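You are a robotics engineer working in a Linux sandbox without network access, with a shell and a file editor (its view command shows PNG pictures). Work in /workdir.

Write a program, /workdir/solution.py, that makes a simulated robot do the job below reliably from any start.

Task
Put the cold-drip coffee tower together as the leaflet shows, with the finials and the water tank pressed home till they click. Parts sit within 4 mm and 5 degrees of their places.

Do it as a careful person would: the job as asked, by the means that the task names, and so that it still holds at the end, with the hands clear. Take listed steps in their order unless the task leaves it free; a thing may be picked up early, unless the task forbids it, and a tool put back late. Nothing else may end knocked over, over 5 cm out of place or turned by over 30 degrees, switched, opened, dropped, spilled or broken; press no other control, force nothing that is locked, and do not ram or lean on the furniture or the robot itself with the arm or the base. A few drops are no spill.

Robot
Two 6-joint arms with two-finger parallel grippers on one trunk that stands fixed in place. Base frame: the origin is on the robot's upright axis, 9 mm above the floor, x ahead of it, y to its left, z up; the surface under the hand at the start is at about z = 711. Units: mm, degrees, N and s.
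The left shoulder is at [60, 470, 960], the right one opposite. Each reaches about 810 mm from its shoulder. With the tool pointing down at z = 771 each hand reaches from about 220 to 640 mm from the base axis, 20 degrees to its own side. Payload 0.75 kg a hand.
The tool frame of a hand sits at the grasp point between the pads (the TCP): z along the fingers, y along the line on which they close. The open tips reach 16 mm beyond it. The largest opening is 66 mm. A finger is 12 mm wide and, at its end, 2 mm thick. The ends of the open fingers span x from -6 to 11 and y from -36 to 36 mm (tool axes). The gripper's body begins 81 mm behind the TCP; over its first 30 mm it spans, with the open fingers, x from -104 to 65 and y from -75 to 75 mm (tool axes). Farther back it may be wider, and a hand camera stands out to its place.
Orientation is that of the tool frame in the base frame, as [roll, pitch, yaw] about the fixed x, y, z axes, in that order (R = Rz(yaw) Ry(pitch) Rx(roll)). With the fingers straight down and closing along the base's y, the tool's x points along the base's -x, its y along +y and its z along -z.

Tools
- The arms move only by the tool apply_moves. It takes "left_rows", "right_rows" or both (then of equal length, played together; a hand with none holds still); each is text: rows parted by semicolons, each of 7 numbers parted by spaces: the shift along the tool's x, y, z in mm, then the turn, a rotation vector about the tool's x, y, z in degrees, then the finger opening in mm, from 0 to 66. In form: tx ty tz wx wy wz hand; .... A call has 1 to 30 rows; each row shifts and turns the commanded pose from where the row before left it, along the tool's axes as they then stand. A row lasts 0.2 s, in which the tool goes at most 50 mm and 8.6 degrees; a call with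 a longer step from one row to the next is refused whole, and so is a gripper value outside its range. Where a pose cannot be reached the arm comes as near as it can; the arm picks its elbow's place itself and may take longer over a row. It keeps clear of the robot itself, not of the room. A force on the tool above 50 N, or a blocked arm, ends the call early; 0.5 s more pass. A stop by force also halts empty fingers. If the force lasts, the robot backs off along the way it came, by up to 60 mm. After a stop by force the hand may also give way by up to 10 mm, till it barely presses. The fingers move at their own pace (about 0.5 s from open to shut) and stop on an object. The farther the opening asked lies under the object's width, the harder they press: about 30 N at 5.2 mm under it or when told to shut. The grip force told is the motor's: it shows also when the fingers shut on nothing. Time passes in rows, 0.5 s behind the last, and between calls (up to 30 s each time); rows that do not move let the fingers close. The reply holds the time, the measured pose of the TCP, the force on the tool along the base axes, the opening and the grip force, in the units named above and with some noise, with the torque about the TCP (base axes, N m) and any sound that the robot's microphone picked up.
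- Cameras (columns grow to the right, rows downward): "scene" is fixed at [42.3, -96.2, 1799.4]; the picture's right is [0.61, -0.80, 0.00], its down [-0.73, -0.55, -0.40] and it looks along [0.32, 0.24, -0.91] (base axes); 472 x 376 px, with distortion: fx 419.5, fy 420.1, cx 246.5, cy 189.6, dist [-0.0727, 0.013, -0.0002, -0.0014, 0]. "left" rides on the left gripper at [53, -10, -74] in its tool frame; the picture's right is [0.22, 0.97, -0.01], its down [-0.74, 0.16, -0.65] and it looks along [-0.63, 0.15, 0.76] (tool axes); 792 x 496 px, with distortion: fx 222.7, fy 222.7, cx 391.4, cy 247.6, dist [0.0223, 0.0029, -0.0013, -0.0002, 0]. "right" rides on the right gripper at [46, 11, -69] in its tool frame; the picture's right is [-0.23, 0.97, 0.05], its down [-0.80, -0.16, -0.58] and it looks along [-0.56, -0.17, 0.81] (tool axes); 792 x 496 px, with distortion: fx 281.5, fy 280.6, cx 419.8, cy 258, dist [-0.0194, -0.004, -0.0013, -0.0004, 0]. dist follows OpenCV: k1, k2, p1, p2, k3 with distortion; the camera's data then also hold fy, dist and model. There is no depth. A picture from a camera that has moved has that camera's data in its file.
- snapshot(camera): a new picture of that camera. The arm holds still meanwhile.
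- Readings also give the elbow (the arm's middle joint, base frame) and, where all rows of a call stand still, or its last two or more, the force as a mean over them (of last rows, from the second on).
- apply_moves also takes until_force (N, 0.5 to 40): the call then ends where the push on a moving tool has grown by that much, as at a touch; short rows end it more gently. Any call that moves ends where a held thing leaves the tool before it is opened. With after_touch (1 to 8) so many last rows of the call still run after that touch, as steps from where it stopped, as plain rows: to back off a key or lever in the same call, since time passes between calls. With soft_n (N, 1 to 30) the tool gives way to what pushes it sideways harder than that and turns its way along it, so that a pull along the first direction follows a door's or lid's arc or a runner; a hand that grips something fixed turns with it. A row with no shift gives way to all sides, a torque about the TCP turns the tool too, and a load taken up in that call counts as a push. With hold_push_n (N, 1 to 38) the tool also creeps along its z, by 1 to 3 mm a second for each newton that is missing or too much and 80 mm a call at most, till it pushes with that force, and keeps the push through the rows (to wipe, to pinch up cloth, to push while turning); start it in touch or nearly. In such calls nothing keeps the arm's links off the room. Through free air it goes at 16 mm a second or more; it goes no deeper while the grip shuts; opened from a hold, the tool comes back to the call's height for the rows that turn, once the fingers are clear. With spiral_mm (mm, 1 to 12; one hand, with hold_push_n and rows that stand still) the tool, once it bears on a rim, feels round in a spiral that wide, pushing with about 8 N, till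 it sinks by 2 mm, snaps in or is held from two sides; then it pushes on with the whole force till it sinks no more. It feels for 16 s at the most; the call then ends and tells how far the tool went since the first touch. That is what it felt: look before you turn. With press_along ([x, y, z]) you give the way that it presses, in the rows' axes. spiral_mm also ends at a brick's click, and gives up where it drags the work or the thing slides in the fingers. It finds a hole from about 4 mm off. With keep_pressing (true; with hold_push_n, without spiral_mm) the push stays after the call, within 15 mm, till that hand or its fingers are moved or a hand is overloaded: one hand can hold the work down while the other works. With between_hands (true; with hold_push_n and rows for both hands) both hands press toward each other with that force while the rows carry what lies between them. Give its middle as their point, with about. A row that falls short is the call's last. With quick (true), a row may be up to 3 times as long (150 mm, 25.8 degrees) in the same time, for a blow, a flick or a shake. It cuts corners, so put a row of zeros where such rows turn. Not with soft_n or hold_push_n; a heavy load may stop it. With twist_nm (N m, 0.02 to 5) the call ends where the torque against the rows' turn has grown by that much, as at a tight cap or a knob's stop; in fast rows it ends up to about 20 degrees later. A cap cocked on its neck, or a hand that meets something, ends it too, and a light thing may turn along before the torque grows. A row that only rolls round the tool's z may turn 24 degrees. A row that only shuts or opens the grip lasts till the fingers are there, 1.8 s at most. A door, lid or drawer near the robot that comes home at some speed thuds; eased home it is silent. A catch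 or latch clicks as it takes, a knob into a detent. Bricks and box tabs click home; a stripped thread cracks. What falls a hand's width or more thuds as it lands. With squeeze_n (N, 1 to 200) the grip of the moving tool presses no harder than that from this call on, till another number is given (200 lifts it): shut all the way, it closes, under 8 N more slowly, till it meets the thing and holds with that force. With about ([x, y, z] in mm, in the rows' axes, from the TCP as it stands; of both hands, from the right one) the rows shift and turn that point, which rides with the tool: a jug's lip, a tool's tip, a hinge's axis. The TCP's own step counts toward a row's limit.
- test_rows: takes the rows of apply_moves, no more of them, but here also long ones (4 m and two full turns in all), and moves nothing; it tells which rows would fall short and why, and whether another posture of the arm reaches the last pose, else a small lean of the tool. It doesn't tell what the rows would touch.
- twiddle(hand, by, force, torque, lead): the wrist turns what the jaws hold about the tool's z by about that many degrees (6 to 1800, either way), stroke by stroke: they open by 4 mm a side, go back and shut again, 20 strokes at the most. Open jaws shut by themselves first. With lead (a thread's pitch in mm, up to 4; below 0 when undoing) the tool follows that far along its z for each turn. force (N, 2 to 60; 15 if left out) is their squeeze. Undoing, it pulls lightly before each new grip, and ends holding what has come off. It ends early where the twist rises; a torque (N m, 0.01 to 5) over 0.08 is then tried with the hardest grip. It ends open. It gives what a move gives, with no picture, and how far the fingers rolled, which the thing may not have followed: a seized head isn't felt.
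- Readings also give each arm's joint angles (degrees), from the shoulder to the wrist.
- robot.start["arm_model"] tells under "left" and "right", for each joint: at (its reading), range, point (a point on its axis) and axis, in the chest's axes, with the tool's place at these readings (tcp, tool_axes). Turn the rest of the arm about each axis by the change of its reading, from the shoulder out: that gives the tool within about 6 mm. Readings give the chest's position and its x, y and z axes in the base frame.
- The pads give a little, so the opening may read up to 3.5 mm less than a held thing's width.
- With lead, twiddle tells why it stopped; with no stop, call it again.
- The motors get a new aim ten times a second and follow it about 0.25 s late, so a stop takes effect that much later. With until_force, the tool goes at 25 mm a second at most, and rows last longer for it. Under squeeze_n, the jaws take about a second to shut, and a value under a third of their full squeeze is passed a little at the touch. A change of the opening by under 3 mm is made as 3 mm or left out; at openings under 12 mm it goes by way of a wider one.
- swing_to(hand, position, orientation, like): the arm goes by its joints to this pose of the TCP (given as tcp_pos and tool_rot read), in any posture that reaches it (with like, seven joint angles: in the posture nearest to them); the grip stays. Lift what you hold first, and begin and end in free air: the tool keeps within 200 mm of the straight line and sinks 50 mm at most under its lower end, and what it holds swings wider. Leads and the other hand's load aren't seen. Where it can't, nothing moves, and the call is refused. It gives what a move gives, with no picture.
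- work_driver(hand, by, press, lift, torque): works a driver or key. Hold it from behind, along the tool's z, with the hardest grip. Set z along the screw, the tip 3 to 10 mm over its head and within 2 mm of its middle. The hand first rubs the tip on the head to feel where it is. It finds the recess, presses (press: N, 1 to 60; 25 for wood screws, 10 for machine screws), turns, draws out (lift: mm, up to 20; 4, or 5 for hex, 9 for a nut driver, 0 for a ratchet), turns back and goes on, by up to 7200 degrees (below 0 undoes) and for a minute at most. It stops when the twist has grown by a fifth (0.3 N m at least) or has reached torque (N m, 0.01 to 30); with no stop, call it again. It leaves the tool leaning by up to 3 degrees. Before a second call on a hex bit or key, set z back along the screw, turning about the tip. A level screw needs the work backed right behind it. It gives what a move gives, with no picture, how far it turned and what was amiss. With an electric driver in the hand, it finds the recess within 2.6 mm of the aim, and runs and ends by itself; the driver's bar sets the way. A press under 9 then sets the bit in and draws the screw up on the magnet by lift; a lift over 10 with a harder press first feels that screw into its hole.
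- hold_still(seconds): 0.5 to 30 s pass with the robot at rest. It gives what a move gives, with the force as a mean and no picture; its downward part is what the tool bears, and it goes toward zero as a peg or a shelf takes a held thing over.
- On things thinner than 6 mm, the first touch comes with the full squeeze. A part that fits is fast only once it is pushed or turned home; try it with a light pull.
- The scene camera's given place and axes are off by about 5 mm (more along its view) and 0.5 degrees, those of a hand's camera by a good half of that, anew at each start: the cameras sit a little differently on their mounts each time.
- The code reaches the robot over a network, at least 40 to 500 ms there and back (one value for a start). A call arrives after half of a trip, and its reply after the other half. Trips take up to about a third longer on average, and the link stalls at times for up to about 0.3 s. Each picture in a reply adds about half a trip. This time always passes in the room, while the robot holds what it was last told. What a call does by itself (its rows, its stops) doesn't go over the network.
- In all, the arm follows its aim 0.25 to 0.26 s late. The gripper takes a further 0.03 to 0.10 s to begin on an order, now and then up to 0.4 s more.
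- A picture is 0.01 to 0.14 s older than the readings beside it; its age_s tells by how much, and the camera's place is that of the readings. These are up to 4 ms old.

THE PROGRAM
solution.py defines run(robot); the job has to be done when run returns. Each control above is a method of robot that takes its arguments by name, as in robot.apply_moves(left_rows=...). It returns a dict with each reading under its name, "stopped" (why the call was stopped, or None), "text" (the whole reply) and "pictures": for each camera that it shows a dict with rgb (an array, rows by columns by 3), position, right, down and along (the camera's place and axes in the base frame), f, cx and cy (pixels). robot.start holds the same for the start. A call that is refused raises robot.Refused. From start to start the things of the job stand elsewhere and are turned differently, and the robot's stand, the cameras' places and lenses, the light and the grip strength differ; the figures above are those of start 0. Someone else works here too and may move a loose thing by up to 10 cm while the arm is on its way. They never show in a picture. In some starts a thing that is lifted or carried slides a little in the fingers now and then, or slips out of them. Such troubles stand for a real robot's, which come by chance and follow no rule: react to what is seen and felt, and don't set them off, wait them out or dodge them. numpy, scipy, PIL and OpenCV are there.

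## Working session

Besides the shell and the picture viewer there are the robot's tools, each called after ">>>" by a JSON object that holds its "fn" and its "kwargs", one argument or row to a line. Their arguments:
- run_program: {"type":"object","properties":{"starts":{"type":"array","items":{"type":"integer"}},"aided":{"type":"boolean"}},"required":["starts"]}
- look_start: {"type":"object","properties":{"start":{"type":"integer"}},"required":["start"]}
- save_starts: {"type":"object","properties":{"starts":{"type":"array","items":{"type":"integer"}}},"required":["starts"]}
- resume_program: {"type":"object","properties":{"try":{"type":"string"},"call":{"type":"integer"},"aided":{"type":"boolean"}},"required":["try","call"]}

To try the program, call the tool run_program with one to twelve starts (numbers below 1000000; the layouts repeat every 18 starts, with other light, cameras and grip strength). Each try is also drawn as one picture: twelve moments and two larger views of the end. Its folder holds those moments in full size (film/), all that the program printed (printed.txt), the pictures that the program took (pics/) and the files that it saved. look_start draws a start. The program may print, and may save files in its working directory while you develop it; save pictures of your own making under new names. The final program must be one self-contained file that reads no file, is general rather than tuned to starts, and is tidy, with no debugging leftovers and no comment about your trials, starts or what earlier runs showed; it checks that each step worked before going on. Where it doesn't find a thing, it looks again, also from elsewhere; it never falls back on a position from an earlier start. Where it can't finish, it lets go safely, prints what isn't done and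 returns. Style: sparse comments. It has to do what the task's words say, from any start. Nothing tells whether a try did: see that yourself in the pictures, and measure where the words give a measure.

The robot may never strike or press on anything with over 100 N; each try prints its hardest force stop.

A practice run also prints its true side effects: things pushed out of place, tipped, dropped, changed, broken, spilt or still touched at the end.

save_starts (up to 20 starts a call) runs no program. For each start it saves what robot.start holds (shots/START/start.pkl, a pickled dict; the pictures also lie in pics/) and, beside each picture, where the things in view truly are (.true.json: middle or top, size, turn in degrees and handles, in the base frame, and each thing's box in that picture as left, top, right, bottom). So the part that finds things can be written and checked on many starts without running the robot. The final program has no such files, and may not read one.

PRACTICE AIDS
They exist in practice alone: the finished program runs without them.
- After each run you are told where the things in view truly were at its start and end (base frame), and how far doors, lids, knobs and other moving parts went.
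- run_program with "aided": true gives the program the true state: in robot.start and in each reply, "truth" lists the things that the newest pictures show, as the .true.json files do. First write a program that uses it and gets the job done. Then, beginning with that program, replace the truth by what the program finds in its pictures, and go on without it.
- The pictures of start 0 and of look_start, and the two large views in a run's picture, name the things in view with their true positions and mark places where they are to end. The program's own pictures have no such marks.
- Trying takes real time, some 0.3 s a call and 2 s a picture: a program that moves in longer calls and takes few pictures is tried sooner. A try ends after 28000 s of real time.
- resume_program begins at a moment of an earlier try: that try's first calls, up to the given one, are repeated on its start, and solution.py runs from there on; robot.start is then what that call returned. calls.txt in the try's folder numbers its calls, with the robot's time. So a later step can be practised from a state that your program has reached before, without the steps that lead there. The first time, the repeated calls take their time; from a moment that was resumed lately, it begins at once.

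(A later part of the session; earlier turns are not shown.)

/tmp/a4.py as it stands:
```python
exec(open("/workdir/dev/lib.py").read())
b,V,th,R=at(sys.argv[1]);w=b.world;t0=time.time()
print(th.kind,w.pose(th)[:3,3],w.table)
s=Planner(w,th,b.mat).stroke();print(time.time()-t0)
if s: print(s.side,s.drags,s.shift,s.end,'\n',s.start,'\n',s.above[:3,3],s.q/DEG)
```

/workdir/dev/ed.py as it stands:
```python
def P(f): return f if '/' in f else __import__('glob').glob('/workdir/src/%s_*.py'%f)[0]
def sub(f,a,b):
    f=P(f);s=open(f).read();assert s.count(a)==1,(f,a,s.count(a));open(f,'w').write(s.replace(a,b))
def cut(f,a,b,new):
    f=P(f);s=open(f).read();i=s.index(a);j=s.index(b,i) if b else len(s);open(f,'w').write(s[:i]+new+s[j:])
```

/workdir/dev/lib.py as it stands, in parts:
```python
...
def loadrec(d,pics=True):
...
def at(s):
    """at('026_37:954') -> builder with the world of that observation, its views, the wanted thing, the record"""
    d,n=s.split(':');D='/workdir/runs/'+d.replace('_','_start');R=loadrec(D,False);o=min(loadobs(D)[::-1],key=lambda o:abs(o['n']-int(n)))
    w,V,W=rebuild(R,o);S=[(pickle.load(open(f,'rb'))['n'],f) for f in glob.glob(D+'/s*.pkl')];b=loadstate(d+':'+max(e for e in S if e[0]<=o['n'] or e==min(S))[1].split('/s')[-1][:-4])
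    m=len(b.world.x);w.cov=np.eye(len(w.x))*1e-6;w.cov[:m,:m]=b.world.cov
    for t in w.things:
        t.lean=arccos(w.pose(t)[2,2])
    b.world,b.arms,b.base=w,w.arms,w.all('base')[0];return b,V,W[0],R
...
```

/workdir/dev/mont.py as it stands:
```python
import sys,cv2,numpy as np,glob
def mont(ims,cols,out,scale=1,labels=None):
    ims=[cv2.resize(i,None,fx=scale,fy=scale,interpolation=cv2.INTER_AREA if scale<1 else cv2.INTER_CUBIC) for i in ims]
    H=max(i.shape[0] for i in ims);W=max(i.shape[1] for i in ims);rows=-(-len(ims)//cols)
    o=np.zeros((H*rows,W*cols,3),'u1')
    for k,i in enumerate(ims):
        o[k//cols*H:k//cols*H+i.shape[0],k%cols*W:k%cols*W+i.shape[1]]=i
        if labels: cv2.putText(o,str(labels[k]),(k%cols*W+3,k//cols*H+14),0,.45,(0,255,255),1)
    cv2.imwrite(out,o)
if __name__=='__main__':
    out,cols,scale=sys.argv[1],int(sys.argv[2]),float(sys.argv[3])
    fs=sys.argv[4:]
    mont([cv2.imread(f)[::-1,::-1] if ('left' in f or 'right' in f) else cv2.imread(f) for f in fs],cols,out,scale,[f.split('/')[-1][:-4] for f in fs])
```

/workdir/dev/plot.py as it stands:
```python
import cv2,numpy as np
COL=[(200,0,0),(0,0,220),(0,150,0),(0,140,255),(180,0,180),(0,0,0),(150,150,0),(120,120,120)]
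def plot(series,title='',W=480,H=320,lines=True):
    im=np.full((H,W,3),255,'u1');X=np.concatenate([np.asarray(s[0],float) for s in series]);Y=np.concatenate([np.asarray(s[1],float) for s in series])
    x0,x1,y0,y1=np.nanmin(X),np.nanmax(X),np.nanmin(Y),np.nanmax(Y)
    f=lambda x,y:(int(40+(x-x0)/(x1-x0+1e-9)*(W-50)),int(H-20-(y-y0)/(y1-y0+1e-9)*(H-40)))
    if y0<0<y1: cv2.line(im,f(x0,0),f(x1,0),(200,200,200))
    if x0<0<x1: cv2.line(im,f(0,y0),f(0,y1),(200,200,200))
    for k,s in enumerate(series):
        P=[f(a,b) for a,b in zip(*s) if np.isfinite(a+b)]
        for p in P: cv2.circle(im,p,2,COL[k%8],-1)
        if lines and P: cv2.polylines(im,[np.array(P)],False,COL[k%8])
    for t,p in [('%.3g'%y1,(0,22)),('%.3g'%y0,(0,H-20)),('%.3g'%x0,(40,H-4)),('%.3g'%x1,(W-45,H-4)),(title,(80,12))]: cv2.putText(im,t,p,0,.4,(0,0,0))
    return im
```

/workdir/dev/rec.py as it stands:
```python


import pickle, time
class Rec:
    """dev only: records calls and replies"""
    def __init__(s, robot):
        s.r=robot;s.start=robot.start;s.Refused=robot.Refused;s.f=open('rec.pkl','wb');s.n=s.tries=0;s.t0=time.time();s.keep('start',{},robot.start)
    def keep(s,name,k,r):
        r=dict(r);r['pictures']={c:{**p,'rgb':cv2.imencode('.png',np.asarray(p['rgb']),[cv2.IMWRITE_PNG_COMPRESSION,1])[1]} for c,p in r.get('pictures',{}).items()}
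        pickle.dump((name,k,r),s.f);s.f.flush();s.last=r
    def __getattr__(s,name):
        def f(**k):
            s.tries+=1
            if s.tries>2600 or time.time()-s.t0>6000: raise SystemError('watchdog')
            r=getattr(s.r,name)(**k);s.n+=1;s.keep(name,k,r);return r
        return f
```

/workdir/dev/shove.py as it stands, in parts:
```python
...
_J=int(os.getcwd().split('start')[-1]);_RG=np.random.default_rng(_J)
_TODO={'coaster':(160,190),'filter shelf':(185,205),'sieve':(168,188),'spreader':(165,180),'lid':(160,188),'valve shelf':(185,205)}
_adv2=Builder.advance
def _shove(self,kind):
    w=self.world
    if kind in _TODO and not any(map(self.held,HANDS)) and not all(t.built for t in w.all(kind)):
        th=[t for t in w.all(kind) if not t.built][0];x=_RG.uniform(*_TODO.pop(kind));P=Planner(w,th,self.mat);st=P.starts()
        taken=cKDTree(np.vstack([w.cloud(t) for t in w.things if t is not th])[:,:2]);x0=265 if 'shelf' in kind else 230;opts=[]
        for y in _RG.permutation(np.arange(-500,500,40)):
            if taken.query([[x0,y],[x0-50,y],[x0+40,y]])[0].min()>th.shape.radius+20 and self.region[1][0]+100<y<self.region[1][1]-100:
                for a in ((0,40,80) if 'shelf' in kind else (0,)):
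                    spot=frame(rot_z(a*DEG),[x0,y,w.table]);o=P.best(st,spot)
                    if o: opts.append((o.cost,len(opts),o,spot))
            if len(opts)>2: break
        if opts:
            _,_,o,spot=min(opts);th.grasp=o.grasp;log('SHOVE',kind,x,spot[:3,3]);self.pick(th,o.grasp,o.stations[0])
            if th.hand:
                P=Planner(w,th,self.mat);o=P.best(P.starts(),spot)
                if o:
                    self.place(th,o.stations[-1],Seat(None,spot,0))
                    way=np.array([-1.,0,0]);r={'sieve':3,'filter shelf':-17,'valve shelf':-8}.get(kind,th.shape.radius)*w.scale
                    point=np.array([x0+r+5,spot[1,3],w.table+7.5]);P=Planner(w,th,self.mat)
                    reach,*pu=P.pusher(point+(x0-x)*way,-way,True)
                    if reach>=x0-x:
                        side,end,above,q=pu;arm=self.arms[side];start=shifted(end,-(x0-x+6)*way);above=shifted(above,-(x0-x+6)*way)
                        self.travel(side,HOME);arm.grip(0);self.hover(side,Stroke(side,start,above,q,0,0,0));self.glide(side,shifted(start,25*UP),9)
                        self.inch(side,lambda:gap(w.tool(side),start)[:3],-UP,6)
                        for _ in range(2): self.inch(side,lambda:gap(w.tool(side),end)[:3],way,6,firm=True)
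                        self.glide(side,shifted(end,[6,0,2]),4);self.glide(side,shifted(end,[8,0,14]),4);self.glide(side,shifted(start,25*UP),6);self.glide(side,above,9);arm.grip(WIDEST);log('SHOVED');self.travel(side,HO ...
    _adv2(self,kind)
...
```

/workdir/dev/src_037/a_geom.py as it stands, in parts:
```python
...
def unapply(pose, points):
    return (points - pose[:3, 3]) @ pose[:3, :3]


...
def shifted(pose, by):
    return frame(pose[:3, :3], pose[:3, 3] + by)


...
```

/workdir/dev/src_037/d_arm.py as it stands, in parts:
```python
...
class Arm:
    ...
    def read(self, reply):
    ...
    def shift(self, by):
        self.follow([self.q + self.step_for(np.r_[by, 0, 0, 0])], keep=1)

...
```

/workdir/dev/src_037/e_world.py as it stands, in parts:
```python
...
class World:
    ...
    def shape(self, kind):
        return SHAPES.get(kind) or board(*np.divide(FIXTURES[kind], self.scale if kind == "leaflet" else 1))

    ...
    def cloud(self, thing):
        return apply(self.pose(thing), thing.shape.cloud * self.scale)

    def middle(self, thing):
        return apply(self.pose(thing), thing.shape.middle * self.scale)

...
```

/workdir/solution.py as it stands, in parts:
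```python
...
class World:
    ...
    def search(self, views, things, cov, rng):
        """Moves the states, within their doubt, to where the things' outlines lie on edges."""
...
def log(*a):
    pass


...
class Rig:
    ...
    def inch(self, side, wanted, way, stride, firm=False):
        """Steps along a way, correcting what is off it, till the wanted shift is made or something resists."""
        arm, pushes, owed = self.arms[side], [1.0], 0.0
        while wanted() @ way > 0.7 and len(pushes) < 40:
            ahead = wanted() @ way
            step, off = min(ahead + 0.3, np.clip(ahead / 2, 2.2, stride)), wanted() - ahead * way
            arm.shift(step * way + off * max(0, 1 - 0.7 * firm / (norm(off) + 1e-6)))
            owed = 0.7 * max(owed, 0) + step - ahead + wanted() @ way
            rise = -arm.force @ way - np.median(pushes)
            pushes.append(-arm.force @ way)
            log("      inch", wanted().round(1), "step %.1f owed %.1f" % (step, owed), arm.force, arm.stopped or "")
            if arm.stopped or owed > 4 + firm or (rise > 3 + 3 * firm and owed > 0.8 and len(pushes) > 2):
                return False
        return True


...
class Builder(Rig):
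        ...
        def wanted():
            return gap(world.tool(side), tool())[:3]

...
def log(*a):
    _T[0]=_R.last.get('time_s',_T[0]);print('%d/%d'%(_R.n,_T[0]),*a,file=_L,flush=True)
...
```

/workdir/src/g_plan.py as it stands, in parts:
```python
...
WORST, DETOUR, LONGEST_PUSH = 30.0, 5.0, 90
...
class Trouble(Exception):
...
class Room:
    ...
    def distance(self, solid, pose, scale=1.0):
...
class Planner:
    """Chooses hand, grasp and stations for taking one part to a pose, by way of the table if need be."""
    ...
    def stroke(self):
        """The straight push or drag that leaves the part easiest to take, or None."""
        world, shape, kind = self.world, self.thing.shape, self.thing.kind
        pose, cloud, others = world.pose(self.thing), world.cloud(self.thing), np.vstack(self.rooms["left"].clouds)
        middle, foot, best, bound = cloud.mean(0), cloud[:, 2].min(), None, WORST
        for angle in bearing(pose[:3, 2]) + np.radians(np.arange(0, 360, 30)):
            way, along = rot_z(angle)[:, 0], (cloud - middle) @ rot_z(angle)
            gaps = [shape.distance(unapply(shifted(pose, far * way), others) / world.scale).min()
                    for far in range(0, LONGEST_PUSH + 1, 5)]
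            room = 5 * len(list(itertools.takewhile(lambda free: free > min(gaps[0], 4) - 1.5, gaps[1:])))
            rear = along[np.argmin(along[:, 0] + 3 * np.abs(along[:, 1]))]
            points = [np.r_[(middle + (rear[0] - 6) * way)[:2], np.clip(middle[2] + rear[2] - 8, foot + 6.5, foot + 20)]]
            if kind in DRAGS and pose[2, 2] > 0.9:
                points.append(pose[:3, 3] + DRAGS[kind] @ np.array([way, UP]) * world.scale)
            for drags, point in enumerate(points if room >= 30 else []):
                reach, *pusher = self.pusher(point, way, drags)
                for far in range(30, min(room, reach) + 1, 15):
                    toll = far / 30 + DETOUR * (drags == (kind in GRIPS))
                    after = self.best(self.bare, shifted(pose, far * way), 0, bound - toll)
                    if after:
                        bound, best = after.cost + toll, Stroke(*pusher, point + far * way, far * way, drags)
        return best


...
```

```bash
cd /workdir/dev; export OMP_NUM_THREADS=1 OPENBLAS_NUM_THREADS=1; (python3 /tmp/a4.py 039_112:716 > /tmp/o1 2>&1 & python3 /tmp/a4.py 039_118:739 > /tmp/o2 2>&1; wait); head -3 /tmp/o1 /tmp/o2; (python3 /tmp/a4.py 039_123:902 > /tmp/o1 2>&1 & python3 /tmp/a4.py 037_112:400 > /tmp/o2 2>&1; wait); head -3 /tmp/o1 /tmp/o2; ls ../runs/039_start124/pics | grep -E "^6[0-9][0-9]" | head -12; cat > /tmp/a6.py <<'E'
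exec(open("/workdir/dev/lib.py").read())
R=loadrec('/workdir/runs/039_start124',False)
for n in range(598,616):
    h=[l for l in R[n][2].get('text','').splitlines() if l.startswith('heard')];print(n,R[n][0],h,list(R[n][2]['pictures']))
ims=[cv2.imdecode(list(R[n][2]['pictures'].values())[0]['rgb'],1)[::-1,::-1,::-1] for n in (612,617)]
cv2.imwrite('/workdir/v/sv.png',np.hstack(ims))
E
python3 /tmp/a6.py
```

```text
==> /tmp/o1 <==
spreader [ 170.16 -376.38  728.35] 728.3461279315784
12.06701111793518
right 1 [73.3  15.87  0.  ] [ 262.23 -356.44  742.5 ] 

==> /tmp/o2 <==
spreader [ 174.54 -338.46  723.97] 723.9598495040156
12.308256387710571
right 1 [74.86  4.56  0.  ] [ 267.68 -332.79  737.46] 
==> /tmp/o1 <==
valve shelf [ 202.53 -380.16  710.36] 710.3341664477024
8.379665851593018
right 1 [29.49  5.53  0.  ] [ 232.01 -374.62  717.07] 

==> /tmp/o2 <==
filter shelf [195.07 -95.46 728.03] 728.0034200771788
17.48475980758667
right 1 [59.25  9.46  0.  ] [262.3  -84.73 735.11] 
600_right.json
600_right.png
606_left.json
606_left.png
608_left.json
608_left.png
616_left.json
616_left.png
621_left.json
621_left.png
623_left.json
623_left.png
598 apply_moves [] []
599 apply_moves ['heard: thud, thud, thud'] []
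600 apply_moves [] []
601 apply_moves [] []
602 apply_moves [] []
603 apply_moves [] []
604 apply_moves [] []
605 apply_moves [] []
606 apply_moves [] []
607 apply_moves [] []
608 apply_moves [] []
609 swing_to [] []
610 swing_to [] []
611 hold_still [] []
612 snapshot [] ['left']
613 apply_moves [] []
614 swing_to [] []
615 swing_to [] []
```

View /workdir/v/sv.png

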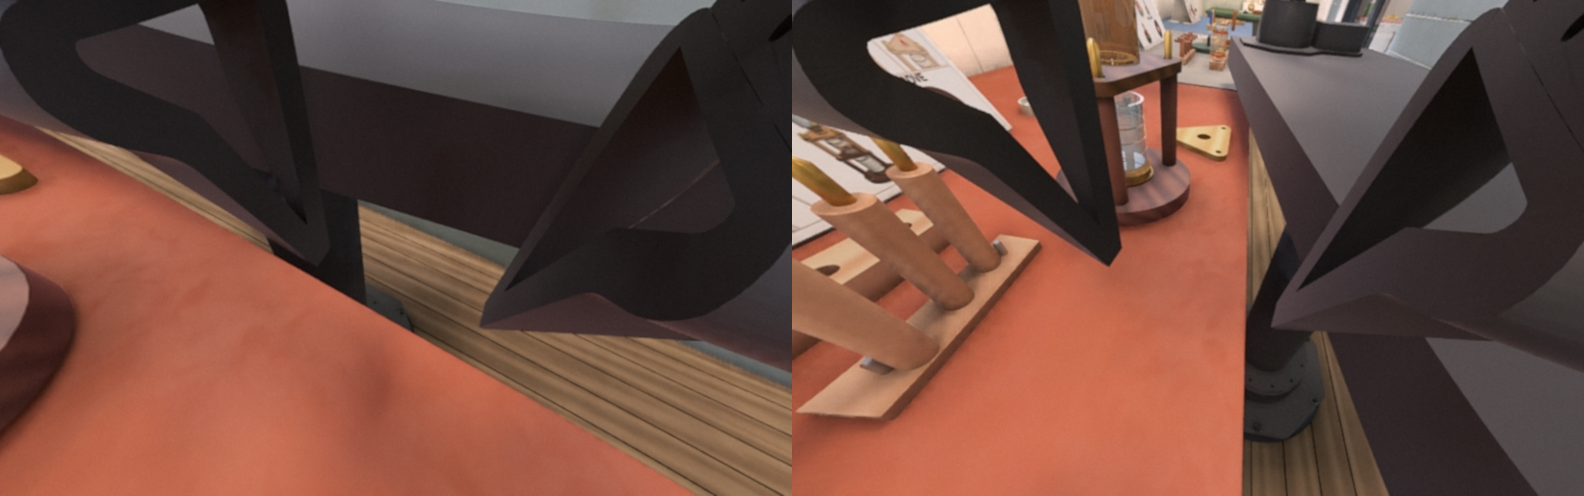

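```bash
cd /workdir; python3 - <<'E'
exec(open('/workdir/dev/ed.py').read())
sub('g','''        middle, foot, best, bound = cloud.mean(0), cloud[:, 2].min(), None, WORST
''','''        middle, foot, best, bound = cloud.mean(0), cloud[:, 2].min(), None, WORST
        steps, mat = np.arange(0, LONGEST_PUSH + 1, 5), cKDTree(self.mat[:, :2])
''')
sub('g','''            gaps = [shape.distance(unapply(shifted(pose, far * way), others) / world.scale).min()
                    for far in range(0, LONGEST_PUSH + 1, 5)]
            room = 5 * len(list(itertools.takewhile(lambda free: free > min(gaps[0], 4) - 1.5, gaps[1:])))
''','''            gaps = np.array([shape.distance(unapply(shifted(pose, far * way), others) / world.scale).min() for far in steps])
            off_mat = mat.query((middle + np.outer(steps, way))[:, :2])[0]
            room = 5 * np.cumprod((gaps > min(gaps[0], 4) - 1.5) & (off_mat < max(off_mat[0] + 3, 15)))[1:].sum()
''')
E
cd dev; export OMP_NUM_THREADS=1 OPENBLAS_NUM_THREADS=1; grep -H "PUSH" ../runs/0[23][0-8]*/log.txt | cut -c1-110 | head -30
```

```text
../runs/026_start38/log.txt:585/664   PUSH left [-18.1 -57.2   0. ]
../runs/026_start47/log.txt:955/1462   PUSH right [ 28.1 -10.4   0. ]
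../runs/026_start47/log.txt:1028/1527   PUSH right [-23.4 -55.3   0. ]
../runs/026_start50/log.txt:287/406   PUSH left [-51.2  31.3   0. ]
../runs/026_start50/log.txt:352/460   PUSH left [-20.8  21.6   0. ]
../runs/027_start50/log.txt:294/423   PUSH left [-53.2  27.7   0. ]
../runs/027_start52/log.txt:1007/1495   PUSH left [29.9 -3.   0. ]
../runs/032_start73/log.txt:634/918   PUSH right [13.6 26.7  0. ]
../runs/032_start73/log.txt:679/998   PUSH right [ 5.6 59.7  0. ]
../runs/032_start73/log.txt:749/1091   PUSH right [26.5 86.   0. ]
../runs/032_start73/log.txt:869/1233   PUSH left [ 10.4 -74.3   0. ]
../runs/032_start82/log.txt:597/782   PUSH right [ 21.9 -39.3   0. ]
../runs/038_start126/log.txt:26/865   PUSH right [60.  -1.8  0. ] 1
```

```bash
cd /workdir/dev; export OMP_NUM_THREADS=1 OPENBLAS_NUM_THREADS=1; cat > tk.py <<'E'
"""tk.py 037_112:400 ... : the stroke planned at these moments"""
exec(open("/workdir/dev/lib.py").read())
for a in sys.argv[1:]:
    try:
        b,V,th,R=at(a);w=b.world;t0=time.time();s=Planner(w,th,b.mat).stroke()
        print(a,th.kind,w.middle(th).round(),'%.0fs'%(time.time()-t0),s and (s.side,s.drags,s.shift.round()),flush=True)
    except Exception as e: print(a,repr(e))
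E
(timeout 400 python3 tk.py 026_38:585 026_47:955 026_47:1028 026_50:287 027_50:294 027_52:1007 039_123:145 > /tmp/o1 2>&1 & timeout 400 python3 tk.py 032_73:634 032_73:679 032_73:749 032_82:597 037_126:658 039_112:716 039_118:739 > /tmp/o2 2>&1; wait); cat /tmp/o1 /tmp/o2
```

```text
026_38:585 beaker [ 352. -110.  795.] 12s ('right', 0, array([-23.,  19.,   0.]))
026_47:955 finial [312. 110. 956.] 16s None
026_47:1028 finial [381. -22. 731.] 49s ('right', 0, array([-23., -55.,   0.]))
026_50:287 long post [302. -57. 800.] 10s ('right', 0, array([ 28., -10.,   0.]))
027_50:294 long post [303. -57. 800.] 7s ('right', 0, array([-24.,  18.,   0.]))
027_52:1007 finial [302.   3. 981.] 32s None
039_123:145 coaster [ 182. -459.  716.] 10s ('right', 1, array([44., -7.,  0.]))
032_73:634 valve shelf [ 229. -175.  724.] 6s ('right', 1, array([30.,  2.,  0.]))
032_73:679 valve shelf [ 234. -154.  723.] 9s ('right', 1, array([90., -8.,  0.]))
032_73:749 valve shelf [ 229. -105.  724.] 8s ('right', 1, array([29.,  7.,  0.]))
032_82:597 valve shelf [ 229. -159.  729.] 7s ('right', 1, array([ 26., -15.,   0.]))
037_126:658 valve shelf [195. -97. 718.] 8s ('right', 1, array([ 58., -16.,   0.]))
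039_112:716 spreader [ 170. -376.  737.] 4s ('right', 1, array([73., 16.,  0.]))
039_118:739 spreader [ 175. -338.  732.] 7s ('right', 1, array([75.,  5.,  0.]))
```

```bash
cd /workdir; python3 - <<'E'
s=open('dev/shove.py').read()
s=s.replace("""{'coaster':(160,190),'filter shelf':(185,205),'sieve':(168,188),'spreader':(165,180),'lid':(160,188),'valve shelf':(185,205)}""","""{'coaster':(168,180),'filter shelf':(185,200),'spreader':(168,178)}""")
s=s.replace("    w=self.world\n","    w=self.world\n    if kind=='short post': raise Trouble('test ends here')\n",1)
open('dev/shove.py','w').write(s)
E
python3 dev/build.py dev/rec.py dev/e2.py dev/shove.py
```

```text
(no output)
```

>>> {"fn": "run_program", "kwargs": {
  "starts": [112,118]
}}

```text
start 112: the program ran to its end; ended at 1388 s after 831 calls; force stops 0; side effects: none; picture: runs/040_start112/film.png
truly, at the start (base frame, mm): tower base middle [401.0, 112.0, 741.0], turned 79.0 degrees; cork coaster middle [210.0, -237.0, 734.0], turned -117.0 degrees; coffee beaker middle [229.0, 483.0, 765.0], turned -19.0 degrees; long tower post middle [505.0, 374.0, 814.0], turned -95.0 degrees; short tower post middle [406.0, 277.0, 794.0], turned -95.0 degrees; long tower post middle [500.0, 321.0, 814.0], turned -95.0 degrees; short tower post middle [411.0, 345.0, 794.0], turned -112.0 degrees; long tower post middle [495.0, 268.0, 814.0], turned -95.0 degrees; short tower post middle [419.0, 395.0, 794.0], turned -101.0 degrees; filter shelf middle [257.0, -53.0, 733.0], turned -18.0 degrees; valve shelf middle [399.0, -98.0, 733.0], turned 37.0 degrees; grounds cup middle [331.0, 364.0, 762.0], turned 139.0 degrees; steel sieve middle [261.0, 175.0, 750.0], turned -15.0 degrees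; drip spreader middle [381.0, -267.0, 737.0], turned -115.0 degrees; drip valve middle [456.0, 588.0, 753.0], turned 56.0 degrees; tank lid middle [638.0, -222.0, 742.0], turned -147.0 degrees
truly, at the end (base frame, mm): tower base middle [401.0, 111.0, 741.0], turned 80.0 degrees; cork coaster middle [402.0, 112.0, 757.0], turned 159.0 degrees; coffee beaker middle [402.0, 113.0, 799.0], turned -165.0 degrees; long tower post middle [339.0, 123.0, 812.0], turned -136.0 degrees; short tower post middle [406.0, 277.0, 794.0], turned -95.0 degrees; long tower post middle [442.0, 159.0, 812.0], turned 164.0 degrees; short tower post middle [411.0, 345.0, 794.0], turned -112.0 degrees; long tower post middle [422.0, 52.0, 812.0], turned -180.0 degrees; short tower post middle [419.0, 395.0, 794.0], turned -101.0 degrees; filter shelf middle [385.0, 114.0, 862.0], turned 80.0 degrees; valve shelf middle [399.0, -98.0, 733.0], turned 37.0 degrees; grounds cup middle [400.0, 112.0, 883.0], turned 68.0 degrees; drip spreader middle [400.0, 111.0, 919.0], turned -137.0 degrees; drip valve middle [456.0, 588.0, 753.0], turned 56.0 degrees; tank lid middle [638.0, -222.0, 742.0], turned -147.0 degrees; brass finial middle [442.0, -286.0, 737.0], turned -114.0 degrees
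8 test ends here
['a short post is not in place', 'a short post is not in place'] cpu 270 mem 280

start 118: the program ran to its end; ended at 955 s after 577 calls; force stops 1, the hardest at 60 N; side effects: none; picture: runs/040_start118/film.png
truly, at the start (base frame, mm): tower base middle [322.0, 42.0, 737.0], turned -108.0 degrees; cork coaster middle [214.0, -389.0, 731.0], turned -49.0 degrees; coffee beaker middle [300.0, 367.0, 760.0], turned 161.0 degrees; long tower post middle [482.0, 275.0, 807.0], turned -92.0 degrees; short tower post middle [396.0, 192.0, 788.0], turned -88.0 degrees; long tower post middle [481.0, 225.0, 807.0], turned -92.0 degrees; short tower post middle [399.0, 243.0, 788.0], turned -96.0 degrees; long tower post middle [479.0, 174.0, 807.0], turned -92.0 degrees; short tower post middle [392.0, 277.0, 788.0], turned -92.0 degrees; filter shelf middle [403.0, -155.0, 730.0], turned -104.0 degrees; valve shelf middle [242.0, -152.0, 730.0], turned -64.0 degrees; grounds cup middle [626.0, 268.0, 757.0], turned 106.0 degrees; steel sieve middle [537.0, -58.0, 746.0], turned 126.0 degrees; drip spreader middle [476.0, -420.0, 733.0], turned 19.0 degrees; drip valve middle [294.0, 237.0, 748.0], turned 131.0 degrees; tank lid middle [362.0, -438.0, 738.0], turned 124.0 degrees
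truly, at the end (base frame, mm): tower base middle [320.0, 42.0, 737.0], turned -107.0 degrees; cork coaster middle [321.0, 42.0, 752.0], turned -128.0 degrees; coffee beaker middle [321.0, 42.0, 793.0], turned -143.0 degrees; long tower post middle [307.0, 101.0, 805.0], turned -124.0 degrees; short tower post middle [396.0, 192.0, 788.0], turned -88.0 degrees; long tower post middle [276.0, 2.0, 805.0], turned 146.0 degrees; short tower post middle [399.0, 243.0, 788.0], turned -96.0 degrees; long tower post middle [377.0, 25.0, 805.0], turned -170.0 degrees; short tower post middle [392.0, 277.0, 788.0], turned -92.0 degrees; filter shelf middle [309.0, 33.0, 853.0], turned 133.0 degrees; valve shelf middle [242.0, -152.0, 730.0], turned -64.0 degrees; grounds cup middle [319.0, 43.0, 872.0], turned 75.0 degrees; drip spreader middle [319.0, 43.0, 906.0], turned 13.0 degrees; drip valve middle [294.0, 237.0, 748.0], turned 131.0 degrees; tank lid middle [362.0, -438.0, 738.0], turned 124.0 degrees; brass finial middle [513.0, -290.0, 733.0], turned -23.0 degrees
8 test ends here
['a short post is not in place', 'a short post is not in place'] cpu 140 mem 278
```

```bash
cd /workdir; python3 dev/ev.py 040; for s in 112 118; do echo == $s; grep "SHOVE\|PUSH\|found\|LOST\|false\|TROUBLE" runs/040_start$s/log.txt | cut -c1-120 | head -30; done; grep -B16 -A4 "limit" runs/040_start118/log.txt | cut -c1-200
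```

```text
040_112 135 SHOVED | 139 LOST coaster | 555 SHOVED | 559 LOST spreader | 595 T:no hand can bring spreader | 595 LOST spreader | 607 stray tank | 627 T:no hand can bring spreader | 627 LOST spreader | 659 T:no hand can bring spreader | 659 LOST spreader | 695 T:no hand can bring spreader | 695 LOST spreader | 728 T:no hand can bring spreader | 728 PUSH | 759 LOST spreader | 819 peck spreader | 827 T:test ends here 
040_118 81 LOST coaster | 466 FORCE | 471 SHOVED | 475 LOST spreader | 497 stray valve | 497 T:no hand can bring spreader | 497 PUSH | 526 LOST spreader | 574 T:test ends here 
== 112
78/99 SHOVE coaster 169.39750815609187 [ 230.  -180.   728.4]
135/216 SHOVED
139/220   LOST coaster [ 230.  -180.   734.5] None
160/220   found coaster [ 246.1 -253.9    5.3] [ 0. -0.  1.]
495/761 SHOVE spreader 168.21383477216506 [ 230.  -260.   728.1]
555/857 SHOVED
559/859   LOST spreader [ 230.  -260.   736.6] None
595/867   found spreader [ 169.  -251.7    8.5] [0. 0. 1.]
595/867   TROUBLE no hand can bring the spreader to its place
595/867   LOST spreader [ 169.  -251.7  736.7] None
627/867   found spreader [ 169.  -251.1    8.5] [0. 0. 1.]
627/867   TROUBLE no hand can bring the spreader to its place
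627/867   LOST spreader [ 169.  -251.1  736.6] None
659/867   found spreader [ 169.2 -250.7    8.5] [-0. -0.  1.]
659/867   TROUBLE no hand can bring the spreader to its place
659/867   LOST spreader [ 169.2 -250.7  736.6] None
695/867   found spreader [ 168.9 -250.4    8.5] [0. 0. 1.]
695/867   TROUBLE no hand can bring the spreader to its place
695/867   LOST spreader [ 168.9 -250.4  736.5] None
728/867   found spreader [ 168.4 -250.6    8.5] [0. 0. 1.]
728/867   TROUBLE no hand can bring the spreader to its place
728/867   PUSH right [74.9 -3.6  0. ] 1
759/1272   LOST spreader [ 243.2 -254.3  736.5] None
781/1272   found spreader [ 240.9 -254.3    8.4] [0. 0. 1.]
827/1373 TROUBLE test ends here
== 118
78/108 SHOVE coaster 179.16827573550202 [ 230.  -340.   723.8]
81/108   LOST coaster [ 217.5 -388.8  729.3] None
92/108   found coaster [ 208.3 -449.9    5.3] [ 0. -0.  1.]
413/665 SHOVE spreader 172.76445721381572 [ 230.  -380.   723.9]
471/763 SHOVED
475/765   LOST spreader [ 230. -380.  732.] None
497/765   found spreader [ 182.3 -380.4    9.4] [0. 0. 1.]
497/765   TROUBLE no hand can bring the spreader to its place
497/765   PUSH right [59.3 -9.1  0. ] 1
526/870   LOST spreader [ 241.9 -388.9  733.3] None
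537/870   found spreader [ 239.2 -392.5    8.1] [0. 0. 1.]
574/942 TROUBLE test ends here
450/728       inch [ 0.6 -0.  -4.6] step 3.8 owed 1.1 [1.  1.2 1.3] 
451/729       inch [ 0.4  0.5 -2. ] step 2.3 owed 0.4 [-3.  -1.1  1.9] 
452/731       inch [0.  0.3 0.4] step 2.2 owed 0.1 [-2.2 -0.9  3.7] 
453/732       inch [-58.5   0.7   0. ] step 6.0 owed 1.3 [ 2.2  0.2 -2.9] 
454/733       inch [-52.7   0.6  -0.8] step 6.0 owed 1.1 [ 3.   0.8 -1.9] 
455/735       inch [-46.2   0.2  -0.8] step 6.0 owed 0.3 [ 3.6  0.1 -1.6] 
456/736       inch [-41.9   0.4  -1.1] step 6.0 owed 1.8 [ 3.6  0.3 -0.3] 
457/737       inch [-36.5  -0.4  -1.2] step 6.0 owed 1.9 [4.2 0.8 2.3] 
458/738       inch [-31.1  -0.5  -1. ] step 6.0 owed 1.9 [3.7 0.7 2.5] 
459/740       inch [-24.6   0.3  -1.2] step 6.0 owed 0.9 [ 3.9 -0.1  1.4] 
460/741       inch [-20.3  -0.1  -1.5] step 6.0 owed 2.3 [ 5.2 -0.1  4.2] 
461/742       inch [-15.4  -0.   -1.5] step 6.0 owed 2.7 [5.  0.7 7.3] 
462/743       inch [-12.2  -0.8  -1.5] step 6.0 owed 4.7 [ 6.1 -2.  15.5] 
463/745       inch [-6.4 -1.2 -1.4] step 6.0 owed 3.5 [ 7.2  0.3 13.8] 
464/746       inch [-6.1 -1.2 -1.5] step 3.2 owed 5.4 [ 5.9 -0.5 19.9] 
465/747       inch [-5.  -1.1 -1.7] step 3.1 owed 1.9 [10.5 -0.5 27.9] 
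466/749       inch [-4.4 -0.8 -1.5] step 2.5 owed 3.2 [-0.8 -0.1  0.3] stopped in row 2 (right hand): the force on the tool passed its limit at 60 N (the readings are from after the stop); the command
467/750     glide [ 3.   0.7  0.7  0.2 -0.2  0. ] [-2.6 -0.7  1.5] 
468/752     glide [ 1.   0.4  0.1  0.4 -0.3  0. ] [ 2.1  1.  -3.6] 
469/756     glide [ 0.1 -0.3 -0.8 -0.3  0.2  0.4] [ 0.2  0.5 -1.9] 
470/761     glide [-0.  -0.8 -0.6  0.1  0.4  0.1] [-0.2  0.4 -2.9] 
```

```bash
cd /workdir; python3 - <<'E'
exec(open('/workdir/dev/ed.py').read())
sub('h','''wanted() - ahead * way
''','''wanted() - ahead * way
            # On a level way the hand rises off whatever it comes to bear on.
            if abs(way[2]) < 0.5 and arm.force[2] > 10:
                off[2] = 1.3
''')
E
python3 - <<'E'
import re,glob,numpy as np
F=[]
for f in glob.glob('/workdir/runs/03[379]*/log.txt'):
    for l in open(f):
        m=re.search(r'glide \[.*?\] \[(.*?)\]',l)
        if m: F.append(float(m[1].split()[2]))
print(len(F),np.percentile(F,[1,50,99,99.9]))
E
python3 dev/build.py; wc -l solution.py; grep -n "log(\|shown\|pickle\|open(" solution.py; sed -n '/    def push(self/,/def in_the_way/p' solution.py; cp -r src dev/src_041; cp solution.py dev/final_041.py
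```

```text
2384 [-4.5    -0.3     2.8     3.5851]
unused local edges eye
unused local sketch places
unused local sketch eye
unused local depth lean
unused local support row
unused local support row
unused row 875
unused row 876
2389 lines; long: []
2389 solution.py
1020:    return np.log(rgb.reshape(-1, 3) + 12.0) @ TONES.T / [1.74, 1, 1]
    def push(self, thing):
        """Slides a part out of a tight spot with shut fingers."""
        world, stroke = self.world, Planner(self.world, thing, self.mat).stroke()
        if not stroke:
            return
        side, arm, start, way = stroke.side, self.arms[stroke.side], stroke.start, unit(stroke.shift)
        self.travel(side, HOME)
        arm.grip(0)
        self.hover(side, stroke)
        self.glide(side, shifted(start, 25 * UP), 9)
        free = self.inch(side, lambda: gap(world.tool(side), start)[:3], -UP, 6)
        if stroke.drags:
            arm.bear_down(7, np.zeros(6))
        for _ in range(3 * (gap(start, world.tool(side))[2] < 5)):
            if not (free or stroke.drags):
                self.glide(side, shifted(world.tool(side), 2 * UP), 4)
            end = stroke.end + gap(start, world.tool(side))[2] * UP
            if self.inch(side, lambda: end - apply(world.tool(side), 16 * UP), way, 5, firm=True) or arm.stopped:
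                break
            free = False
        world.carry([thing], frame(None, gap(start, world.tool(side))[:3] * [1, 1, 0]))
        if stroke.drags:
            arm.relax()
            self.withdraw(side)
        else:
            self.glide(side, shifted(start, 20 * UP), 6)
            self.glide(side, stroke.above, 9)

    def in_the_way(self, thing):
```

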